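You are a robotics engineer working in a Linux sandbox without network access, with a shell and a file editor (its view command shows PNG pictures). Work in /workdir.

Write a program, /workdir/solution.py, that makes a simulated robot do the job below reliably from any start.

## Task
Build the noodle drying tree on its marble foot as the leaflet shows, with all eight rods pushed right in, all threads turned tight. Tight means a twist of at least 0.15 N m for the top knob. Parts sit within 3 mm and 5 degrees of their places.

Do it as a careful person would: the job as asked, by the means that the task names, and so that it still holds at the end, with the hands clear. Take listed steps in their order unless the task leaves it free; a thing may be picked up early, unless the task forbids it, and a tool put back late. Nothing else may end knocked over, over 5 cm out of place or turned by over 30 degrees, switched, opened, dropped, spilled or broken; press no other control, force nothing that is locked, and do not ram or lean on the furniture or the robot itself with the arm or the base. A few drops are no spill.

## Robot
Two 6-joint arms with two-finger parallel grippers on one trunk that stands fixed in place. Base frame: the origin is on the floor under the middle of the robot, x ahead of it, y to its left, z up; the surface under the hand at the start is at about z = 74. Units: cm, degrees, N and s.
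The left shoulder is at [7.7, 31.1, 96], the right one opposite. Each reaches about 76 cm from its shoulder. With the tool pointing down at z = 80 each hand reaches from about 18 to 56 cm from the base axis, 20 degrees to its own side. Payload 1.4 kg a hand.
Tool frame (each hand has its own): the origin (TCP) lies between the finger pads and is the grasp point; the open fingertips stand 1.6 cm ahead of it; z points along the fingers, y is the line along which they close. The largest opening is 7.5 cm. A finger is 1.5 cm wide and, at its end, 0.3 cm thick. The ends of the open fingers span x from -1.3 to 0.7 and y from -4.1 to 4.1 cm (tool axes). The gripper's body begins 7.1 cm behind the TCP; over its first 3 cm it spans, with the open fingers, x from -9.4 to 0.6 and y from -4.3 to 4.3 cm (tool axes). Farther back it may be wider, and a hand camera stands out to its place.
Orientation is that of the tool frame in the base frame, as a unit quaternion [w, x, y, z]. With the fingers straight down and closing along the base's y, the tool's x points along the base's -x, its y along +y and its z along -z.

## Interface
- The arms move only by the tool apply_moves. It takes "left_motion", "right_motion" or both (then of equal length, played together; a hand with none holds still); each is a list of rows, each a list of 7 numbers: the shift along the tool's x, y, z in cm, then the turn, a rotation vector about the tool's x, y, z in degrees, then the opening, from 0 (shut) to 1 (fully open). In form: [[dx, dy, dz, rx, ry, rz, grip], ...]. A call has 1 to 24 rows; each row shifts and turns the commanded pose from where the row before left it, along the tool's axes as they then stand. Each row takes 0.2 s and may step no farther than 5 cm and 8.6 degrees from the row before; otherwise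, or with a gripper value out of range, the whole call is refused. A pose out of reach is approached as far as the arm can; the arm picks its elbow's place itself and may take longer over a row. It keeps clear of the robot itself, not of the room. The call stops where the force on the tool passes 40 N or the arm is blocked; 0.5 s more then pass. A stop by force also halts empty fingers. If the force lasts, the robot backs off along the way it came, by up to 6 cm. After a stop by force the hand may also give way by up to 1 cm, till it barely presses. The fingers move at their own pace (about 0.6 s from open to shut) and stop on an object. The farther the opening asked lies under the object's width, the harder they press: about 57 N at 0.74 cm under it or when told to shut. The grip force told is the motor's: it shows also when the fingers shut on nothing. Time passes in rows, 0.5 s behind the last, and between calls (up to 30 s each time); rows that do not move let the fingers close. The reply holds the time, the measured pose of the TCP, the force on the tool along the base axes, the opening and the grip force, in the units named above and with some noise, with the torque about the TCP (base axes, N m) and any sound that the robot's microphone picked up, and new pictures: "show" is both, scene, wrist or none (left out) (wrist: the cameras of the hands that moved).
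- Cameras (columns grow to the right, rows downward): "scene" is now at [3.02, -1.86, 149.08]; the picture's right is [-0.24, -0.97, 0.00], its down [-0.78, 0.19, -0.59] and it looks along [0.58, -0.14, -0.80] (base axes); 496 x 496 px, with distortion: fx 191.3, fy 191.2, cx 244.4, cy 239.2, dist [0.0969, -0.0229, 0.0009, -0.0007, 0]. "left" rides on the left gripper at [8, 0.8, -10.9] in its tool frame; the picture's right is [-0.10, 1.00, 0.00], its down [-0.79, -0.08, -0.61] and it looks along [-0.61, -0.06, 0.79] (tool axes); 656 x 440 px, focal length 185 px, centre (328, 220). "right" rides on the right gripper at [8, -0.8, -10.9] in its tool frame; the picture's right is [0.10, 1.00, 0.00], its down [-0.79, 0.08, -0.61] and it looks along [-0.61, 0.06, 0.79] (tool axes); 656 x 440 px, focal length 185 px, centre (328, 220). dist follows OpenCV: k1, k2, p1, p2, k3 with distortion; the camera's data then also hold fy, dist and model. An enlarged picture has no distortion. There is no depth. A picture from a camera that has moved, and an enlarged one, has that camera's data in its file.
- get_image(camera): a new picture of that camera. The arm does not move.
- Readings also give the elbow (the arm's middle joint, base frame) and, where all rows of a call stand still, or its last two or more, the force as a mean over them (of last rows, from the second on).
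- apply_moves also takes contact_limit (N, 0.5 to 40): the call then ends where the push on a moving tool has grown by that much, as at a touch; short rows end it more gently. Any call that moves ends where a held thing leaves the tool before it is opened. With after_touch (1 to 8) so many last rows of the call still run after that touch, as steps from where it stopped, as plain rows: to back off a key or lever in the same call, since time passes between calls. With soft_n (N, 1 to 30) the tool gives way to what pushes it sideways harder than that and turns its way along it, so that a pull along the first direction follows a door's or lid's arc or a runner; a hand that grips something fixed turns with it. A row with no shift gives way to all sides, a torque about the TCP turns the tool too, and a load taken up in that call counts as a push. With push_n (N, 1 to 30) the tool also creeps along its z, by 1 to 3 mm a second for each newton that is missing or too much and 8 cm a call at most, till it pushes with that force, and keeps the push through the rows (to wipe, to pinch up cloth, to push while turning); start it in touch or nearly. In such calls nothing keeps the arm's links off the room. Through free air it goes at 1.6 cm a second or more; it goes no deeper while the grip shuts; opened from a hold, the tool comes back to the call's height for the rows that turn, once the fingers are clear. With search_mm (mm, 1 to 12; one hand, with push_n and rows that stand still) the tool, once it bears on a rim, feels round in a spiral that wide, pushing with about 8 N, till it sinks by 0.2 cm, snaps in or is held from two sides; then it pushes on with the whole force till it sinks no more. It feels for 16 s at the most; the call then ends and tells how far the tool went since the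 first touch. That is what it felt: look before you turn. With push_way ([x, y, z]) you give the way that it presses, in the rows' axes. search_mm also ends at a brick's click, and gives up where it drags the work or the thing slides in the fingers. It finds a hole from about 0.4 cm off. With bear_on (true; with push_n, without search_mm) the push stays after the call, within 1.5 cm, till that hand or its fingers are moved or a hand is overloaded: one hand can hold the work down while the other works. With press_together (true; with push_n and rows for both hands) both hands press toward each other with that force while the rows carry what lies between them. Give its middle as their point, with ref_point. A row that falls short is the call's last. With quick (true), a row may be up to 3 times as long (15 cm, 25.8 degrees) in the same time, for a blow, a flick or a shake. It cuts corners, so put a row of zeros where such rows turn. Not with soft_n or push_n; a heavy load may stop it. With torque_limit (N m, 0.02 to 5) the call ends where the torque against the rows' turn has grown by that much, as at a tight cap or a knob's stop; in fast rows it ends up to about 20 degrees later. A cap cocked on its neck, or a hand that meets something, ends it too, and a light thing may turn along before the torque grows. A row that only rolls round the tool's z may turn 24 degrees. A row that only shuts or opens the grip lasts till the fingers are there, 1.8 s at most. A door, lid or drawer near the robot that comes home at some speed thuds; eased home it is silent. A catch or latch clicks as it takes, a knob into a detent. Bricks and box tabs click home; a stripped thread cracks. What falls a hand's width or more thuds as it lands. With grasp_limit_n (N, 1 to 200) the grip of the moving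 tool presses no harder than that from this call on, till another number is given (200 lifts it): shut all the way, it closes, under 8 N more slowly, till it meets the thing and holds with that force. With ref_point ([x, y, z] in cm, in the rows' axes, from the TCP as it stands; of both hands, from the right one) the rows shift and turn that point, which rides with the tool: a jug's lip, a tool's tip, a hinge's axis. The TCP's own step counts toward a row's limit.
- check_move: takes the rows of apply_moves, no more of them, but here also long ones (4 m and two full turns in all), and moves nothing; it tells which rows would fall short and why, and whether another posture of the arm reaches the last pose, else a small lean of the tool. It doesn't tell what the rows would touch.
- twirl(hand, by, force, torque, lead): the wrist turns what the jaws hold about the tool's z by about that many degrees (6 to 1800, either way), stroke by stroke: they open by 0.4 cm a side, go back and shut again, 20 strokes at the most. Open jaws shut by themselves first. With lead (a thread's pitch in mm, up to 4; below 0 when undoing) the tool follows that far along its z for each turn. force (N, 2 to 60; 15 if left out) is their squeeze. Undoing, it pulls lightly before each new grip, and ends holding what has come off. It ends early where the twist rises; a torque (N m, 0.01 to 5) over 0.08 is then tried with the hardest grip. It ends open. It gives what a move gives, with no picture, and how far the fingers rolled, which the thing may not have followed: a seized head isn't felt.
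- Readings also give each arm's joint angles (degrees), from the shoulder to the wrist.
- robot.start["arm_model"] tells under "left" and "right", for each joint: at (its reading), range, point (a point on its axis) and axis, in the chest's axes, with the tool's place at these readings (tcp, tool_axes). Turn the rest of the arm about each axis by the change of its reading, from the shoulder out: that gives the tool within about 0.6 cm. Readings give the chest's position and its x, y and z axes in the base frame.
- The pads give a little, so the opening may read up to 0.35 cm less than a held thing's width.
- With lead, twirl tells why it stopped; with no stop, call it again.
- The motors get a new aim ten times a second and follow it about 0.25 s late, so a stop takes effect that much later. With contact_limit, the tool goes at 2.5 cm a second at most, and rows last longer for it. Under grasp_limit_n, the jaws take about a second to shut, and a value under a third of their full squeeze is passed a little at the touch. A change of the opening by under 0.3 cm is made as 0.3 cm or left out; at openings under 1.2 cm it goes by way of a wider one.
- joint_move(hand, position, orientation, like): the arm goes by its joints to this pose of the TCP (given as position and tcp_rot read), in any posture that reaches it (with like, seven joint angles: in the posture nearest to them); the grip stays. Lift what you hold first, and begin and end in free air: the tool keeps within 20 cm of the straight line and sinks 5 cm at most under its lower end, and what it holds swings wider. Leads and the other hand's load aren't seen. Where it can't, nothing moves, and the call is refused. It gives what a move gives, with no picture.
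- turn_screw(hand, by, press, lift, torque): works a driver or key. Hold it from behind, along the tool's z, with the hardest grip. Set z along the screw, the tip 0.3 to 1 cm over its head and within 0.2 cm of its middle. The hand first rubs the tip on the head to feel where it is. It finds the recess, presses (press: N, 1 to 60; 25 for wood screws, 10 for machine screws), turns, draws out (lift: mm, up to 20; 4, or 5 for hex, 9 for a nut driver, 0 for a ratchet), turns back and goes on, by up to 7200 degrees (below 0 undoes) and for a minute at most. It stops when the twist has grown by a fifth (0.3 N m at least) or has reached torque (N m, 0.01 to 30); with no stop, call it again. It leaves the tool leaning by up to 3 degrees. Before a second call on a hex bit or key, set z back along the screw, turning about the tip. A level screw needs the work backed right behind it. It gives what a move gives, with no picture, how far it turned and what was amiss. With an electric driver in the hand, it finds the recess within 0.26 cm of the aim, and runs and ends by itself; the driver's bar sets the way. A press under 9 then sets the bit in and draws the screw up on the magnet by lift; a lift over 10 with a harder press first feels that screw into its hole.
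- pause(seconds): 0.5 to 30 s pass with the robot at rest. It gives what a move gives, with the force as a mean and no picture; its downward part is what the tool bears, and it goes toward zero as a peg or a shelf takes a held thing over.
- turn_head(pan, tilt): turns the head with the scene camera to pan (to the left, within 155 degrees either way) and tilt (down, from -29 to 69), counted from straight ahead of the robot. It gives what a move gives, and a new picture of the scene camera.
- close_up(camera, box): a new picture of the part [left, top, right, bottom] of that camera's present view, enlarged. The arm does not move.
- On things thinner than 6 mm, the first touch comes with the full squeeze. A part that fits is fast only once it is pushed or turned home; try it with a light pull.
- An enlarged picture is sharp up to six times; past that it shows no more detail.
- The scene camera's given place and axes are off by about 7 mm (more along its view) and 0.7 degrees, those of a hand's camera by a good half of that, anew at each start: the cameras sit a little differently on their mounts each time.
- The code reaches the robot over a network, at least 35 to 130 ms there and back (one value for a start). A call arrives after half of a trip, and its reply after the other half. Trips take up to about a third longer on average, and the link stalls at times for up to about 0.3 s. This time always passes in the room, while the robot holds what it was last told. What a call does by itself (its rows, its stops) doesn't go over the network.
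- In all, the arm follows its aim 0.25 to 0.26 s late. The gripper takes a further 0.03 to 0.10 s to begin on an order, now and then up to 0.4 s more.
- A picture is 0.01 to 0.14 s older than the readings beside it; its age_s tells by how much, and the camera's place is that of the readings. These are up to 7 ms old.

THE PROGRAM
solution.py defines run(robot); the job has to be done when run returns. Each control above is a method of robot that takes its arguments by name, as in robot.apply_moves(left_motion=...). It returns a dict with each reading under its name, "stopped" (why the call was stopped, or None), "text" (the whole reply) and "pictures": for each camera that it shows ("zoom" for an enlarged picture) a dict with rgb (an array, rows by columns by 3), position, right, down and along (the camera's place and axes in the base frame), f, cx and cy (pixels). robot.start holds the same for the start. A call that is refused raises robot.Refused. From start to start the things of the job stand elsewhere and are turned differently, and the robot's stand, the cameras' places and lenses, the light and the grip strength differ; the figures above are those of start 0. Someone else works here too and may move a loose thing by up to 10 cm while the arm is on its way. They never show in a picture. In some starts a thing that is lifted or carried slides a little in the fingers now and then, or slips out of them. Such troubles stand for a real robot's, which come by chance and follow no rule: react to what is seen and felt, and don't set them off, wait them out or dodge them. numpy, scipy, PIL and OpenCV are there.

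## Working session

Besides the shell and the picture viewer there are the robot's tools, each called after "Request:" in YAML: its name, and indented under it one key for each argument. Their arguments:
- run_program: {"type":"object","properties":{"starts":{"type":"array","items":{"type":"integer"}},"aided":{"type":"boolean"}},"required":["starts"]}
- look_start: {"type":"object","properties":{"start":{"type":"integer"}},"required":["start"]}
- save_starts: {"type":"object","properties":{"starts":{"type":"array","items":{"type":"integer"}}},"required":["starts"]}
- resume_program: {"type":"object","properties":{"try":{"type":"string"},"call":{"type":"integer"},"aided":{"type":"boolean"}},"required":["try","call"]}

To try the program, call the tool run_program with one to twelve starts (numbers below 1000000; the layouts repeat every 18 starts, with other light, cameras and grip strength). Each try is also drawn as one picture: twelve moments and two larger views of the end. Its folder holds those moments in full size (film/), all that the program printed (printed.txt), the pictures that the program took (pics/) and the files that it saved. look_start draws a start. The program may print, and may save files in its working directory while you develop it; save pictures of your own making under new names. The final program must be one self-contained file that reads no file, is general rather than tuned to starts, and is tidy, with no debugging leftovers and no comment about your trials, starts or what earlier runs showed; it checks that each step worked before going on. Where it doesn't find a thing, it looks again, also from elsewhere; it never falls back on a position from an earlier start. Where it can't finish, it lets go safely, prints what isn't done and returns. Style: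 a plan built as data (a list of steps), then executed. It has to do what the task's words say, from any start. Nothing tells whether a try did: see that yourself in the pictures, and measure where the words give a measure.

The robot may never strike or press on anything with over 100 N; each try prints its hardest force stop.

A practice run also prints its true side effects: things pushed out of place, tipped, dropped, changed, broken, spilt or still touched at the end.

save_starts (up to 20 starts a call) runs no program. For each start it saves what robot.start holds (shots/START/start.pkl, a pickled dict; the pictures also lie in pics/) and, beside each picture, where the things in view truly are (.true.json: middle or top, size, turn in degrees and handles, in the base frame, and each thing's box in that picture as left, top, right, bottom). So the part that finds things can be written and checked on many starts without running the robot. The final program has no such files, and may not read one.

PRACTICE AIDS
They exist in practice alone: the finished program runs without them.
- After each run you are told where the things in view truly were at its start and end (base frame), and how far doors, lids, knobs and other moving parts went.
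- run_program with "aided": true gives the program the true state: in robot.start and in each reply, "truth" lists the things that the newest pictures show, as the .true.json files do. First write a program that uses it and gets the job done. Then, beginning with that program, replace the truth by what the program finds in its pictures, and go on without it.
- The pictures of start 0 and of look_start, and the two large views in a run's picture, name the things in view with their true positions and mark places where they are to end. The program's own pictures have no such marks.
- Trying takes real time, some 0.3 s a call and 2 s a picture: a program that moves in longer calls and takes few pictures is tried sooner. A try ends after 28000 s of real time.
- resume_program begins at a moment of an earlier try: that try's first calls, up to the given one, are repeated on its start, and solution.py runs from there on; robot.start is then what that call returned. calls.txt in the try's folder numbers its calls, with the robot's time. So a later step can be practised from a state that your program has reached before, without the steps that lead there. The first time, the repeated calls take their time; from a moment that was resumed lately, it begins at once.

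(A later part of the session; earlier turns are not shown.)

Request:
run_program:
  starts: [402,404,410,414,420,422,428,440,446,458,464,476]

```text
start 402: the program ran to its end; ended at 1522 s after 865 calls; force stops 0; side effects: none; picture: runs/065_start402/film.png
truly, at the start (base frame, cm): marble foot middle [47.5, -0.2, 75.6], turned -88.0 degrees; noodle post middle [55.7, -28.2, 76.2], turned -84.0 degrees; dark hub middle [36.8, -16.0, 76.3], turned 28.0 degrees; hub spacer middle [50.3, -40.0, 76.7], turned -116.0 degrees; red hub middle [36.0, -36.5, 76.3], turned 83.0 degrees; drying rod middle [32.8, 24.6, 76.3], turned 7.0 degrees; drying rod middle [36.2, 25.0, 76.3], turned 7.0 degrees; drying rod middle [39.6, 25.4, 76.3], turned 7.0 degrees; drying rod middle [42.9, 25.8, 76.3], turned 7.0 degrees; drying rod middle [46.3, 26.2, 76.3], turned 7.0 degrees; drying rod middle [49.7, 26.6, 76.3], turned 7.0 degrees; drying rod middle [53.1, 27.0, 76.3], turned 7.0 degrees; drying rod middle [56.5, 27.4, 76.3], turned 7.0 degrees; lifting stick middle [50.1, -27.5, 76.3], turned -73.0 degrees; top knob middle [35.1, -44.4, 76.7], turned -172.0 degrees; post board middle [45.8, -29.5, 74.9], turned -84.0 degrees
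truly, at the end (base frame, cm): marble foot middle [47.5, -0.2, 75.6], turned -88.0 degrees; noodle post middle [47.5, -0.2, 87.3], turned 2.0 degrees; dark hub middle [47.5, -0.2, 91.3], turned 92.0 degrees; hub spacer middle [47.5, -0.2, 94.3], turned -178.0 degrees; red hub middle [47.5, -0.2, 97.3], turned -133.0 degrees; drying rod middle [52.9, 5.8, 96.9], turned -43.0 degrees; drying rod middle [53.5, -5.7, 96.9], turned 49.0 degrees; drying rod middle [39.7, -0.5, 91.0], turned -84.0 degrees; drying rod middle [47.3, 7.6, 91.0], turned 0.0 degrees; drying rod middle [47.8, -8.1, 91.0], turned 4.0 degrees; drying rod middle [55.3, -0.1, 91.0], turned -91.0 degrees; drying rod middle [41.9, -6.2, 96.9], turned -42.0 degrees; drying rod middle [41.5, 5.3, 96.9], turned 44.0 degrees; lifting stick middle [42.7, -5.4, 82.0], turned 2.0 degrees; top knob middle [47.5, -0.2, 100.3], turned -155.0 degrees; post board middle [45.8, -29.5, 74.9], turned -84.0 degrees
Done: stand the lifting stick in the foot.
Done: stand the post in the foot.
Done: slide the dark hub onto the post.
Done: slide the spacer onto the post.
Done: slide the red hub onto the post.
Done: screw the knob on tight.
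Done: push four rods into the dark hub.
Done: look the lower rods over while they are easy to reach.
Trouble: the rod 2 would not go in.
Done: push four rods into the red hub.
Done: make sure that all eight rods are right in and straight.

start 404: the program ran to its end; ended at 1318 s after 791 calls; force stops 0; side effects: none; picture: runs/065_start404/film.png
truly, at the start (base frame, cm): marble foot middle [48.2, -3.2, 75.6], turned -78.0 degrees; noodle post middle [54.8, -37.8, 76.2], turned -99.0 degrees; dark hub middle [33.4, -24.6, 76.3], turned 96.0 degrees; hub spacer middle [29.3, -33.9, 75.3], turned 4.0 degrees; red hub middle [30.3, -41.5, 76.1], turned -51.0 degrees; drying rod middle [32.2, 21.1, 76.3], turned 13.0 degrees; drying rod middle [35.5, 21.8, 76.3], turned 13.0 degrees; drying rod middle [38.8, 22.6, 76.3], turned 13.0 degrees; drying rod middle [42.1, 23.4, 76.3], turned 13.0 degrees; drying rod middle [45.4, 24.2, 76.3], turned 13.0 degrees; drying rod middle [48.7, 25.0, 76.3], turned 13.0 degrees; drying rod middle [52.0, 25.8, 76.3], turned 13.0 degrees; drying rod middle [55.4, 26.5, 76.3], turned 13.0 degrees; lifting stick middle [49.5, -35.9, 76.3], turned -134.0 degrees; top knob middle [47.7, -48.9, 76.7], turned 152.0 degrees; post board middle [44.8, -36.9, 74.9], turned -97.0 degrees
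truly, at the end (base frame, cm): marble foot middle [48.2, -3.2, 75.6], turned -78.0 degrees; noodle post middle [48.2, -3.3, 87.3], turned 12.0 degrees; dark hub middle [48.3, -3.3, 91.3], turned 102.0 degrees; hub spacer middle [48.3, -3.3, 94.3], turned 12.0 degrees; red hub middle [48.3, -3.3, 97.3], turned 57.0 degrees; drying rod middle [55.1, -7.7, 97.0], turned 59.0 degrees; drying rod middle [43.7, -10.1, 97.0], turned -32.0 degrees; drying rod middle [46.8, 4.4, 91.0], turned 10.0 degrees; drying rod middle [40.6, -5.1, 91.0], turned -76.0 degrees; drying rod middle [55.9, -1.8, 91.0], turned -81.0 degrees; drying rod middle [50.0, -10.9, 91.0], turned 14.0 degrees; drying rod middle [41.4, 1.2, 96.9], turned -120.0 degrees; drying rod middle [52.6, 3.6, 96.9], turned -33.0 degrees; lifting stick middle [44.3, -9.2, 82.0], turned 11.0 degrees; top knob middle [48.2, -3.3, 100.3], turned -167.0 degrees; post board middle [44.8, -36.9, 74.9], turned -97.0 degrees
Done: stand the lifting stick in the foot.
Done: stand the post in the foot.
Done: slide the dark hub onto the post.
Done: slide the spacer onto the post.
Done: slide the red hub onto the post.
Done: screw the knob on tight.
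Done: push four rods into the dark hub.
Done: look the lower rods over while they are easy to reach.
Done: push four rods into the red hub.
Done: make sure that all eight rods are right in and straight.

start 410: the program ran to its end; ended at 1267 s after 736 calls; force stops 0; side effects: none; picture: runs/065_start410/film.png
truly, at the start (base frame, cm): marble foot middle [49.1, 1.5, 75.6], turned -72.0 degrees; noodle post middle [54.6, -28.8, 76.2], turned -100.0 degrees; dark hub middle [42.1, -24.5, 76.3], turned -120.0 degrees; hub spacer middle [34.1, -38.1, 76.7], turned -30.0 degrees; red hub middle [30.5, -25.0, 76.1], turned 152.0 degrees; drying rod middle [32.1, 28.7, 76.3], turned -16.0 degrees; drying rod middle [35.4, 27.8, 76.3], turned -16.0 degrees; drying rod middle [38.7, 26.9, 76.3], turned -16.0 degrees; drying rod middle [41.9, 26.0, 76.3], turned -16.0 degrees; drying rod middle [45.2, 25.1, 76.3], turned -16.0 degrees; drying rod middle [48.5, 24.1, 76.3], turned -16.0 degrees; drying rod middle [51.7, 23.2, 76.3], turned -16.0 degrees; drying rod middle [55.0, 22.3, 76.3], turned -16.0 degrees; lifting stick middle [49.1, -27.8, 76.3], turned -168.0 degrees; top knob middle [50.4, -43.6, 76.7], turned -74.0 degrees; rod board middle [43.6, 25.5, 75.1], turned -106.0 degrees
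truly, at the end (base frame, cm): marble foot middle [49.1, 1.5, 75.6], turned -72.0 degrees; noodle post middle [49.1, 1.5, 87.3], turned 18.0 degrees; dark hub middle [49.1, 1.5, 91.3], turned -72.0 degrees; hub spacer middle [49.1, 1.5, 94.3], turned -72.0 degrees; red hub middle [49.1, 1.5, 97.3], turned -117.0 degrees; drying rod middle [56.3, -2.4, 96.9], turned 63.0 degrees; drying rod middle [45.2, -5.7, 96.9], turned -27.0 degrees; drying rod middle [46.7, 9.0, 91.0], turned 15.0 degrees; drying rod middle [52.8, 8.8, 97.0], turned -29.0 degrees; drying rod middle [51.4, -6.0, 91.0], turned 18.0 degrees; drying rod middle [41.7, -0.9, 91.0], turned -70.0 degrees; drying rod middle [56.6, 3.8, 91.0], turned -75.0 degrees; drying rod middle [41.9, 5.3, 97.0], turned -112.0 degrees; lifting stick middle [45.9, -4.8, 82.0], turned 18.0 degrees; top knob middle [49.1, 1.5, 100.3], turned -46.0 degrees; post board middle [44.7, -29.4, 74.9], turned -89.0 degrees
Done: stand the lifting stick in the foot.
Done: stand the post in the foot.
Done: slide the dark hub onto the post.
Done: slide the spacer onto the post.
Done: slide the red hub onto the post.
Done: screw the knob on tight.
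Done: push four rods into the dark hub.
Done: look the lower rods over while they are easy to reach.
Done: push four rods into the red hub.
Done: make sure that all eight rods are right in and straight.

start 414: the program ran to its end; ended at 1749 s after 1009 calls; force stops 0; side effects: none; picture: runs/065_start414/film.png
truly, at the start (base frame, cm): marble foot middle [48.9, -7.3, 75.6], turned -95.0 degrees; noodle post middle [53.1, -34.9, 76.2], turned -95.0 degrees; dark hub middle [36.0, -29.0, 76.3], turned 134.0 degrees; hub spacer middle [34.2, -48.2, 76.7], turned -55.0 degrees; red hub middle [31.3, -39.2, 76.3], turned -179.0 degrees; drying rod middle [32.1, 20.7, 76.3], turned -5.0 degrees; drying rod middle [35.5, 20.4, 76.3], turned -5.0 degrees; drying rod middle [38.9, 20.1, 76.3], turned -5.0 degrees; drying rod middle [42.3, 19.8, 76.3], turned -5.0 degrees; drying rod middle [45.7, 19.6, 76.3], turned -5.0 degrees; drying rod middle [49.1, 19.3, 76.3], turned -5.0 degrees; drying rod middle [52.5, 19.0, 76.3], turned -5.0 degrees; drying rod middle [55.8, 18.7, 76.3], turned -5.0 degrees; lifting stick middle [47.6, -33.6, 76.3], turned 142.0 degrees; top knob middle [48.1, -45.8, 76.7], turned -169.0 degrees; post board middle [43.1, -35.1, 74.9], turned -91.0 degrees
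truly, at the end (base frame, cm): marble foot middle [56.1, -8.2, 75.6], turned -93.0 degrees; noodle post middle [56.1, -8.2, 87.3], turned -3.0 degrees; dark hub middle [56.1, -8.2, 91.3], turned 177.0 degrees; hub spacer middle [56.1, -8.2, 94.3], turned -93.0 degrees; red hub middle [56.1, -8.2, 97.3], turned -49.0 degrees; drying rod middle [63.9, -8.6, 91.0], turned 88.0 degrees; drying rod middle [55.6, -16.0, 91.0], turned 4.0 degrees; drying rod middle [61.5, -14.3, 96.9], turned 42.0 degrees; drying rod middle [56.5, -0.4, 91.0], turned -4.0 degrees; drying rod middle [62.2, -2.8, 96.9], turned -52.0 degrees; drying rod middle [48.3, -7.8, 91.0], turned -91.0 degrees; drying rod middle [50.0, -13.6, 97.0], turned -47.0 degrees; drying rod middle [50.6, -2.2, 96.9], turned 42.0 degrees; lifting stick middle [50.9, -12.9, 82.0], turned -3.0 degrees; top knob middle [56.1, -8.2, 100.3], turned -162.0 degrees; post board middle [43.1, -35.1, 74.9], turned -91.0 degrees
Trouble: the foot is not where it was.
Done: stand the lifting stick in the foot.
The post slipped at the mouth of its seat.
Done: stand the post in the foot.
Done: slide the dark hub onto the post.
Done: slide the spacer onto the post.
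Trouble: the red hub slipped out of the fingers.
Done: slide the red hub onto the post.
Done: screw the knob on tight.
Done: push four rods into the dark hub.
Done: look the lower rods over while they are easy to reach.
Trouble: the rod 4 slipped out of the fingers.
Done: push four rods into the red hub.
Done: make sure that all eight rods are right in and straight.

start 420: the program ran to its end; ended at 1576 s after 913 calls; force stops 0; side effects: none; picture: runs/065_start420/film.png
truly, at the start (base frame, cm): marble foot middle [47.5, -0.2, 75.6], turned -88.0 degrees; noodle post middle [55.7, -28.2, 76.2], turned -84.0 degrees; dark hub middle [36.8, -16.0, 76.3], turned 28.0 degrees; hub spacer middle [50.3, -40.0, 76.7], turned -116.0 degrees; red hub middle [36.0, -36.5, 76.3], turned 83.0 degrees; drying rod middle [32.8, 24.6, 76.3], turned 7.0 degrees; drying rod middle [36.2, 25.0, 76.3], turned 7.0 degrees; drying rod middle [39.6, 25.4, 76.3], turned 7.0 degrees; drying rod middle [42.9, 25.8, 76.3], turned 7.0 degrees; drying rod middle [46.3, 26.2, 76.3], turned 7.0 degrees; drying rod middle [49.7, 26.6, 76.3], turned 7.0 degrees; drying rod middle [53.1, 27.0, 76.3], turned 7.0 degrees; drying rod middle [56.5, 27.4, 76.3], turned 7.0 degrees; lifting stick middle [50.1, -27.5, 76.3], turned -73.0 degrees; top knob middle [35.1, -44.4, 76.7], turned -172.0 degrees; rod board middle [44.6, 26.0, 75.1], turned -83.0 degrees
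truly, at the end (base frame, cm): marble foot middle [47.5, -0.2, 75.6], turned -88.0 degrees; noodle post middle [47.5, -0.2, 87.3], turned 2.0 degrees; dark hub middle [47.5, -0.2, 91.3], turned 92.0 degrees; hub spacer middle [47.5, -0.2, 94.3], turned -178.0 degrees; red hub middle [47.5, -0.2, 97.3], turned -133.0 degrees; drying rod middle [52.9, 5.8, 96.9], turned -43.0 degrees; drying rod middle [53.6, -5.6, 96.9], turned 53.0 degrees; drying rod middle [47.3, 7.6, 91.0], turned 0.0 degrees; drying rod middle [48.0, -8.1, 91.0], turned 5.0 degrees; drying rod middle [55.3, 0.0, 91.0], turned -90.0 degrees; drying rod middle [39.7, -0.5, 91.0], turned -85.0 degrees; drying rod middle [41.9, -6.2, 97.0], turned -41.0 degrees; drying rod middle [41.6, 5.4, 97.0], turned 42.0 degrees; lifting stick middle [42.7, -5.4, 82.0], turned 2.0 degrees; top knob middle [47.5, -0.2, 100.3], turned -149.0 degrees
Done: stand the lifting stick in the foot.
Done: stand the post in the foot.
Done: slide the dark hub onto the post.
Done: slide the spacer onto the post.
Done: slide the red hub onto the post.
Done: screw the knob on tight.
Done: push four rods into the dark hub.
Done: look the lower rods over while they are easy to reach.
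Trouble: the rod 2 would not go in.
Trouble: the rod 2 would not go in.
Done: push four rods into the red hub.
Done: make sure that all eight rods are right in and straight.

start 422: the program ran to its end; ended at 1198 s after 705 calls; force stops 0; side effects: none; picture: runs/065_start422/film.png
truly, at the start (base frame, cm): marble foot middle [48.2, -3.2, 75.6], turned -78.0 degrees; noodle post middle [54.8, -37.8, 76.2], turned -99.0 degrees; dark hub middle [33.4, -24.6, 76.3], turned 96.0 degrees; hub spacer middle [29.3, -33.9, 75.3], turned 4.0 degrees; red hub middle [30.3, -41.5, 76.1], turned -51.0 degrees; drying rod middle [32.2, 21.1, 76.3], turned 13.0 degrees; drying rod middle [35.5, 21.8, 76.3], turned 13.0 degrees; drying rod middle [38.8, 22.6, 76.3], turned 13.0 degrees; drying rod middle [42.1, 23.4, 76.3], turned 13.0 degrees; drying rod middle [45.4, 24.2, 76.3], turned 13.0 degrees; drying rod middle [48.7, 25.0, 76.3], turned 13.0 degrees; drying rod middle [52.0, 25.8, 76.3], turned 13.0 degrees; drying rod middle [55.4, 26.5, 76.3], turned 13.0 degrees; lifting stick middle [49.5, -35.9, 76.3], turned -134.0 degrees; top knob middle [47.7, -48.9, 76.7], turned 152.0 degrees; post board middle [44.8, -36.9, 74.9], turned -97.0 degrees
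truly, at the end (base frame, cm): marble foot middle [48.2, -3.2, 75.6], turned -78.0 degrees; noodle post middle [48.1, -3.2, 87.3], turned 12.0 degrees; dark hub middle [48.1, -3.2, 91.3], turned 102.0 degrees; hub spacer middle [48.1, -3.2, 94.3], turned 12.0 degrees; red hub middle [48.1, -3.2, 97.3], turned -33.0 degrees; drying rod middle [46.6, 4.4, 91.0], turned 10.0 degrees; drying rod middle [43.6, -10.0, 97.0], turned -31.0 degrees; drying rod middle [40.5, -5.0, 91.0], turned -76.0 degrees; drying rod middle [54.9, -7.7, 96.9], turned -125.0 degrees; drying rod middle [55.8, -1.7, 91.0], turned -80.0 degrees; drying rod middle [49.8, -10.9, 91.0], turned 13.0 degrees; drying rod middle [41.3, 1.3, 96.9], turned -120.0 degrees; drying rod middle [52.6, 3.6, 97.0], turned -35.0 degrees; lifting stick middle [44.4, -9.2, 82.0], turned 11.0 degrees; top knob middle [48.1, -3.2, 100.3], turned -113.0 degrees; post board middle [44.8, -36.9, 74.9], turned -97.0 degrees
Done: stand the lifting stick in the foot.
Done: stand the post in the foot.
Done: slide the dark hub onto the post.
Done: slide the spacer onto the post.
Trouble: the red hub lies otherwise than it seemed.
Done: slide the red hub onto the post.
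Done: screw the knob on tight.
Done: push four rods into the dark hub.
Done: look the lower rods over while they are easy to reach.
Done: push four rods into the red hub.
Done: make sure that all eight rods are right in and straight.

start 428: the program ran to its end; ended at 1267 s after 727 calls; force stops 0; side effects: none; picture: runs/065_start428/film.png
truly, at the start (base frame, cm): marble foot middle [49.1, 1.5, 75.6], turned -72.0 degrees; noodle post middle [54.6, -28.8, 76.2], turned -100.0 degrees; dark hub middle [42.1, -24.5, 76.3], turned -120.0 degrees; hub spacer middle [34.1, -38.1, 76.7], turned -30.0 degrees; red hub middle [30.5, -25.0, 76.1], turned 152.0 degrees; drying rod middle [32.1, 28.7, 76.3], turned -16.0 degrees; drying rod middle [35.4, 27.8, 76.3], turned -16.0 degrees; drying rod middle [38.7, 26.9, 76.3], turned -16.0 degrees; drying rod middle [41.9, 26.0, 76.3], turned -16.0 degrees; drying rod middle [45.2, 25.1, 76.3], turned -16.0 degrees; drying rod middle [48.5, 24.1, 76.3], turned -16.0 degrees; drying rod middle [51.7, 23.2, 76.3], turned -16.0 degrees; drying rod middle [55.0, 22.3, 76.3], turned -16.0 degrees; lifting stick middle [49.1, -27.8, 76.3], turned -168.0 degrees; top knob middle [50.4, -43.6, 76.7], turned -74.0 degrees; rod board middle [43.6, 25.5, 75.1], turned -106.0 degrees
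truly, at the end (base frame, cm): marble foot middle [49.1, 1.5, 75.6], turned -72.0 degrees; noodle post middle [49.1, 1.5, 87.3], turned 18.0 degrees; dark hub middle [49.1, 1.5, 91.3], turned -72.0 degrees; hub spacer middle [49.1, 1.5, 94.3], turned -72.0 degrees; red hub middle [49.1, 1.5, 97.3], turned -117.0 degrees; drying rod middle [56.3, -2.3, 96.9], turned 63.0 degrees; drying rod middle [45.2, -5.6, 96.9], turned -27.0 degrees; drying rod middle [52.8, 8.8, 97.0], turned -29.0 degrees; drying rod middle [46.7, 9.0, 91.0], turned 15.0 degrees; drying rod middle [51.4, -6.0, 91.0], turned 19.0 degrees; drying rod middle [41.7, -1.0, 91.0], turned -70.0 degrees; drying rod middle [56.6, 3.7, 91.0], turned -75.0 degrees; drying rod middle [41.8, 5.2, 97.0], turned -112.0 degrees; lifting stick middle [45.9, -4.8, 82.0], turned 18.0 degrees; top knob middle [49.1, 1.5, 100.3], turned -53.0 degrees; post board middle [44.7, -29.4, 74.9], turned -89.0 degrees
Done: stand the lifting stick in the foot.
Done: stand the post in the foot.
Done: slide the dark hub onto the post.
Done: slide the spacer onto the post.
Done: slide the red hub onto the post.
Done: screw the knob on tight.
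Done: push four rods into the dark hub.
Done: look the lower rods over while they are easy to reach.
Done: push four rods into the red hub.
Done: make sure that all eight rods are right in and straight.

start 440: the program ran to its end; ended at 1317 s after 774 calls; force stops 0; side effects: none; picture: runs/065_start440/film.png
truly, at the start (base frame, cm): marble foot middle [48.2, -3.2, 75.6], turned -78.0 degrees; noodle post middle [54.8, -37.8, 76.2], turned -99.0 degrees; dark hub middle [33.4, -24.6, 76.3], turned 96.0 degrees; hub spacer middle [29.3, -33.9, 75.3], turned 4.0 degrees; red hub middle [30.3, -41.5, 76.1], turned -51.0 degrees; drying rod middle [32.2, 21.1, 76.3], turned 13.0 degrees; drying rod middle [35.5, 21.8, 76.3], turned 13.0 degrees; drying rod middle [38.8, 22.6, 76.3], turned 13.0 degrees; drying rod middle [42.1, 23.4, 76.3], turned 13.0 degrees; drying rod middle [45.4, 24.2, 76.3], turned 13.0 degrees; drying rod middle [48.7, 25.0, 76.3], turned 13.0 degrees; drying rod middle [52.0, 25.8, 76.3], turned 13.0 degrees; drying rod middle [55.4, 26.5, 76.3], turned 13.0 degrees; lifting stick middle [49.5, -35.9, 76.3], turned -134.0 degrees; top knob middle [47.7, -48.9, 76.7], turned 152.0 degrees; rod board middle [43.8, 23.8, 75.1], turned -77.0 degrees
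truly, at the end (base frame, cm): marble foot middle [48.2, -3.2, 75.6], turned -78.0 degrees; noodle post middle [48.1, -3.2, 87.3], turned 12.0 degrees; dark hub middle [48.2, -3.2, 91.3], turned 102.0 degrees; hub spacer middle [48.2, -3.2, 94.3], turned 12.0 degrees; red hub middle [48.2, -3.2, 97.3], turned -123.0 degrees; drying rod middle [54.9, -7.8, 96.9], turned 57.0 degrees; drying rod middle [43.6, -10.0, 97.0], turned -32.0 degrees; drying rod middle [40.5, -5.0, 91.0], turned -75.0 degrees; drying rod middle [46.7, 4.5, 91.0], turned 9.0 degrees; drying rod middle [50.0, -10.8, 91.0], turned 14.0 degrees; drying rod middle [55.8, -1.8, 91.0], turned -81.0 degrees; drying rod middle [41.3, 1.2, 96.9], turned -120.0 degrees; drying rod middle [52.6, 3.6, 97.0], turned -35.0 degrees; lifting stick middle [44.3, -9.2, 82.0], turned 12.0 degrees; top knob middle [48.1, -3.2, 100.3], turned -175.0 degrees; post board middle [44.8, -36.9, 74.9], turned -97.0 degrees
Done: stand the lifting stick in the foot.
Done: stand the post in the foot.
Done: slide the dark hub onto the post.
Done: slide the spacer onto the post.
Trouble: the red hub is not where it was.
Done: slide the red hub onto the post.
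Done: screw the knob on tight.
Done: push four rods into the dark hub.
Done: look the lower rods over while they are easy to reach.
Done: push four rods into the red hub.
Done: make sure that all eight rods are right in and straight.

start 446: the program ran to its end; ended at 1548 s after 925 calls; force stops 0; side effects: none; picture: runs/065_start446/film.png
truly, at the start (base frame, cm): marble foot middle [49.1, 1.5, 75.6], turned -72.0 degrees; noodle post middle [54.6, -28.8, 76.2], turned -100.0 degrees; dark hub middle [42.1, -24.5, 76.3], turned -120.0 degrees; hub spacer middle [34.1, -38.1, 76.7], turned -30.0 degrees; red hub middle [30.5, -25.0, 76.1], turned 152.0 degrees; drying rod middle [32.1, 28.7, 76.3], turned -16.0 degrees; drying rod middle [35.4, 27.8, 76.3], turned -16.0 degrees; drying rod middle [38.7, 26.9, 76.3], turned -16.0 degrees; drying rod middle [41.9, 26.0, 76.3], turned -16.0 degrees; drying rod middle [45.2, 25.1, 76.3], turned -16.0 degrees; drying rod middle [48.5, 24.1, 76.3], turned -16.0 degrees; drying rod middle [51.7, 23.2, 76.3], turned -16.0 degrees; drying rod middle [55.0, 22.3, 76.3], turned -16.0 degrees; lifting stick middle [49.1, -27.8, 76.3], turned -168.0 degrees; top knob middle [50.4, -43.6, 76.7], turned -74.0 degrees; post board middle [44.7, -29.4, 74.9], turned -89.0 degrees
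truly, at the end (base frame, cm): marble foot middle [49.1, 1.5, 75.6], turned -72.0 degrees; noodle post middle [49.1, 1.5, 87.3], turned 18.0 degrees; dark hub middle [49.1, 1.5, 91.3], turned -73.0 degrees; hub spacer middle [49.1, 1.5, 94.3], turned -73.0 degrees; red hub middle [49.1, 1.5, 97.3], turned -118.0 degrees; drying rod middle [56.3, -2.4, 96.9], turned 63.0 degrees; drying rod middle [45.2, -5.7, 96.9], turned -27.0 degrees; drying rod middle [52.8, 8.8, 96.9], turned -28.0 degrees; drying rod middle [46.8, 9.0, 91.0], turned 14.0 degrees; drying rod middle [51.4, -6.0, 91.0], turned 18.0 degrees; drying rod middle [41.6, -0.7, 91.0], turned -73.0 degrees; drying rod middle [56.7, 3.7, 91.0], turned -75.0 degrees; drying rod middle [41.9, 5.3, 96.9], turned -114.0 degrees; lifting stick middle [45.9, -4.8, 82.0], turned 18.0 degrees; top knob middle [49.1, 1.5, 100.3], turned 12.0 degrees; post board middle [44.7, -29.4, 74.9], turned -89.0 degrees
Done: stand the lifting stick in the foot.
Done: stand the post in the foot.
Trouble: the dark hub slipped out of the fingers.
Done: slide the dark hub onto the post.
Done: slide the spacer onto the post.
Done: slide the red hub onto the post.
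Trouble: the knob slipped out of the fingers.
Done: screw the knob on tight.
Done: push four rods into the dark hub.
Done: look the lower rods over while they are easy to reach.
Done: push four rods into the red hub.
Done: make sure that all eight rods are right in and straight.

start 458: the program ran to its end; ended at 1280 s after 740 calls; force stops 0; side effects: none; picture: runs/065_start458/film.png
truly, at the start (base frame, cm): marble foot middle [48.2, -3.2, 75.6], turned -78.0 degrees; noodle post middle [54.8, -37.8, 76.2], turned -99.0 degrees; dark hub middle [33.4, -24.6, 76.3], turned 96.0 degrees; hub spacer middle [29.3, -33.9, 75.3], turned 4.0 degrees; red hub middle [30.3, -41.5, 76.1], turned -51.0 degrees; drying rod middle [32.2, 21.1, 76.3], turned 13.0 degrees; drying rod middle [35.5, 21.8, 76.3], turned 13.0 degrees; drying rod middle [38.8, 22.6, 76.3], turned 13.0 degrees; drying rod middle [42.1, 23.4, 76.3], turned 13.0 degrees; drying rod middle [45.4, 24.2, 76.3], turned 13.0 degrees; drying rod middle [48.7, 25.0, 76.3], turned 13.0 degrees; drying rod middle [52.0, 25.8, 76.3], turned 13.0 degrees; drying rod middle [55.4, 26.5, 76.3], turned 13.0 degrees; lifting stick middle [49.5, -35.9, 76.3], turned -134.0 degrees; top knob middle [47.7, -48.9, 76.7], turned 152.0 degrees; rod board middle [43.8, 23.8, 75.1], turned -77.0 degrees
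truly, at the end (base frame, cm): marble foot middle [48.2, -3.2, 75.6], turned -78.0 degrees; noodle post middle [48.2, -3.2, 87.3], turned 12.0 degrees; dark hub middle [48.2, -3.2, 91.3], turned 102.0 degrees; hub spacer middle [48.2, -3.2, 94.3], turned 12.0 degrees; red hub middle [48.2, -3.2, 97.3], turned -33.0 degrees; drying rod middle [46.4, 4.5, 91.0], turned 13.0 degrees; drying rod middle [43.7, -10.0, 97.0], turned -32.0 degrees; drying rod middle [55.0, -7.7, 96.9], turned -125.0 degrees; drying rod middle [40.5, -5.0, 91.0], turned -75.0 degrees; drying rod middle [49.8, -10.9, 91.0], turned 13.0 degrees; drying rod middle [55.8, -1.7, 91.0], turned -80.0 degrees; drying rod middle [41.3, 1.3, 96.9], turned -120.0 degrees; drying rod middle [52.6, 3.6, 96.9], turned -34.0 degrees; lifting stick middle [44.4, -9.2, 82.0], turned 12.0 degrees; top knob middle [48.2, -3.2, 100.3], turned -142.0 degrees; post board middle [44.8, -36.9, 74.9], turned -97.0 degrees
Done: stand the lifting stick in the foot.
Done: stand the post in the foot.
Done: slide the dark hub onto the post.
Done: slide the spacer onto the post.
Done: slide the red hub onto the post.
Done: screw the knob on tight.
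Done: push four rods into the dark hub.
Done: look the lower rods over while they are easy to reach.
Done: push four rods into the red hub.
Done: make sure that all eight rods are right in and straight.

start 464: the program ran to its end; ended at 1345 s after 799 calls; force stops 0; side effects: none; picture: runs/065_start464/film.png
truly, at the start (base frame, cm): marble foot middle [49.1, 1.5, 75.6], turned -72.0 degrees; noodle post middle [54.6, -28.8, 76.2], turned -100.0 degrees; dark hub middle [42.1, -24.5, 76.3], turned -120.0 degrees; hub spacer middle [34.1, -38.1, 76.7], turned -30.0 degrees; red hub middle [30.5, -25.0, 76.1], turned 152.0 degrees; drying rod middle [32.1, 28.7, 76.3], turned -16.0 degrees; drying rod middle [35.4, 27.8, 76.3], turned -16.0 degrees; drying rod middle [38.6, 26.9, 76.3], turned -16.0 degrees; drying rod middle [41.9, 26.0, 76.3], turned -16.0 degrees; drying rod middle [45.2, 25.1, 76.3], turned -16.0 degrees; drying rod middle [48.5, 24.2, 76.3], turned -16.0 degrees; drying rod middle [51.7, 23.2, 76.3], turned -16.0 degrees; drying rod middle [55.0, 22.3, 76.3], turned -16.0 degrees; lifting stick middle [49.1, -27.8, 76.3], turned -168.0 degrees; top knob middle [50.4, -43.6, 76.7], turned -74.0 degrees; rod board middle [43.6, 25.5, 75.1], turned -106.0 degrees
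truly, at the end (base frame, cm): marble foot middle [49.1, 1.5, 75.6], turned -72.0 degrees; noodle post middle [49.1, 1.5, 87.3], turned 18.0 degrees; dark hub middle [49.2, 1.5, 91.3], turned -72.0 degrees; hub spacer middle [49.2, 1.5, 94.3], turned -72.0 degrees; red hub middle [49.2, 1.5, 97.3], turned -117.0 degrees; drying rod middle [56.3, -2.5, 96.9], turned 62.0 degrees; drying rod middle [45.3, -5.7, 96.9], turned -27.0 degrees; drying rod middle [52.9, 8.7, 97.0], turned -29.0 degrees; drying rod middle [46.8, 8.9, 91.0], turned 14.0 degrees; drying rod middle [51.5, -6.0, 91.0], turned 18.0 degrees; drying rod middle [41.6, -0.8, 91.0], turned -71.0 degrees; drying rod middle [56.6, 3.7, 91.0], turned -75.0 degrees; drying rod middle [41.9, 5.3, 96.9], turned -114.0 degrees; lifting stick middle [45.9, -4.8, 82.0], turned 17.0 degrees; top knob middle [49.1, 1.5, 100.3], turned -53.0 degrees; post board middle [44.7, -29.4, 74.9], turned -89.0 degrees
Done: stand the lifting stick in the foot.
Done: stand the post in the foot.
Done: slide the dark hub onto the post.
Done: slide the spacer onto the post.
Done: slide the red hub onto the post.
Done: screw the knob on tight.
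Done: push four rods into the dark hub.
Done: look the lower rods over while they are easy to reach.
Done: push four rods into the red hub.
Done: make sure that all eight rods are right in and straight.

start 476: the program ran to its end; ended at 1216 s after 705 calls; force stops 0; side effects: none; picture: runs/065_start476/film.png
truly, at the start (base frame, cm): marble foot middle [48.2, -3.2, 75.6], turned -78.0 degrees; noodle post middle [54.8, -37.8, 76.2], turned -99.0 degrees; dark hub middle [33.4, -24.6, 76.3], turned 96.0 degrees; hub spacer middle [29.3, -33.9, 75.3], turned 4.0 degrees; red hub middle [30.3, -41.5, 76.1], turned -51.0 degrees; drying rod middle [32.2, 21.1, 76.3], turned 13.0 degrees; drying rod middle [35.5, 21.9, 76.3], turned 13.0 degrees; drying rod middle [38.8, 22.6, 76.3], turned 13.0 degrees; drying rod middle [42.1, 23.4, 76.3], turned 13.0 degrees; drying rod middle [45.4, 24.2, 76.3], turned 13.0 degrees; drying rod middle [48.7, 25.0, 76.3], turned 13.0 degrees; drying rod middle [52.0, 25.8, 76.3], turned 13.0 degrees; drying rod middle [55.4, 26.5, 76.3], turned 13.0 degrees; lifting stick middle [49.5, -35.9, 76.3], turned -134.0 degrees; top knob middle [47.7, -48.9, 76.7], turned 152.0 degrees; rod board middle [43.8, 23.8, 75.1], turned -77.0 degrees
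truly, at the end (base frame, cm): marble foot middle [48.2, -3.2, 75.6], turned -78.0 degrees; noodle post middle [48.1, -3.2, 87.3], turned 12.0 degrees; dark hub middle [48.1, -3.2, 91.3], turned 102.0 degrees; hub spacer middle [48.1, -3.2, 94.3], turned 12.0 degrees; red hub middle [48.1, -3.2, 97.3], turned -33.0 degrees; drying rod middle [54.9, -7.8, 97.0], turned 58.0 degrees; drying rod middle [43.5, -9.9, 96.9], turned -34.0 degrees; drying rod middle [46.6, 4.4, 91.0], turned 10.0 degrees; drying rod middle [40.4, -5.0, 91.0], turned -75.0 degrees; drying rod middle [55.8, -1.7, 91.0], turned -80.0 degrees; drying rod middle [49.8, -10.8, 91.0], turned 14.0 degrees; drying rod middle [41.3, 1.2, 96.9], turned -120.0 degrees; drying rod middle [52.5, 3.7, 96.9], turned -35.0 degrees; lifting stick middle [44.3, -9.2, 82.0], turned 12.0 degrees; top knob middle [48.1, -3.2, 100.3], turned -180.0 degrees; post board middle [44.9, -36.9, 74.9], turned -97.0 degrees
Done: stand the lifting stick in the foot.
Done: stand the post in the foot.
Done: slide the dark hub onto the post.
Done: slide the spacer onto the post.
Done: slide the red hub onto the post.
Done: screw the knob on tight.
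Done: push four rods into the dark hub.
Done: look the lower rods over while they are easy to reach.
Done: push four rods into the red hub.
Done: make sure that all eight rods are right in and straight.
```

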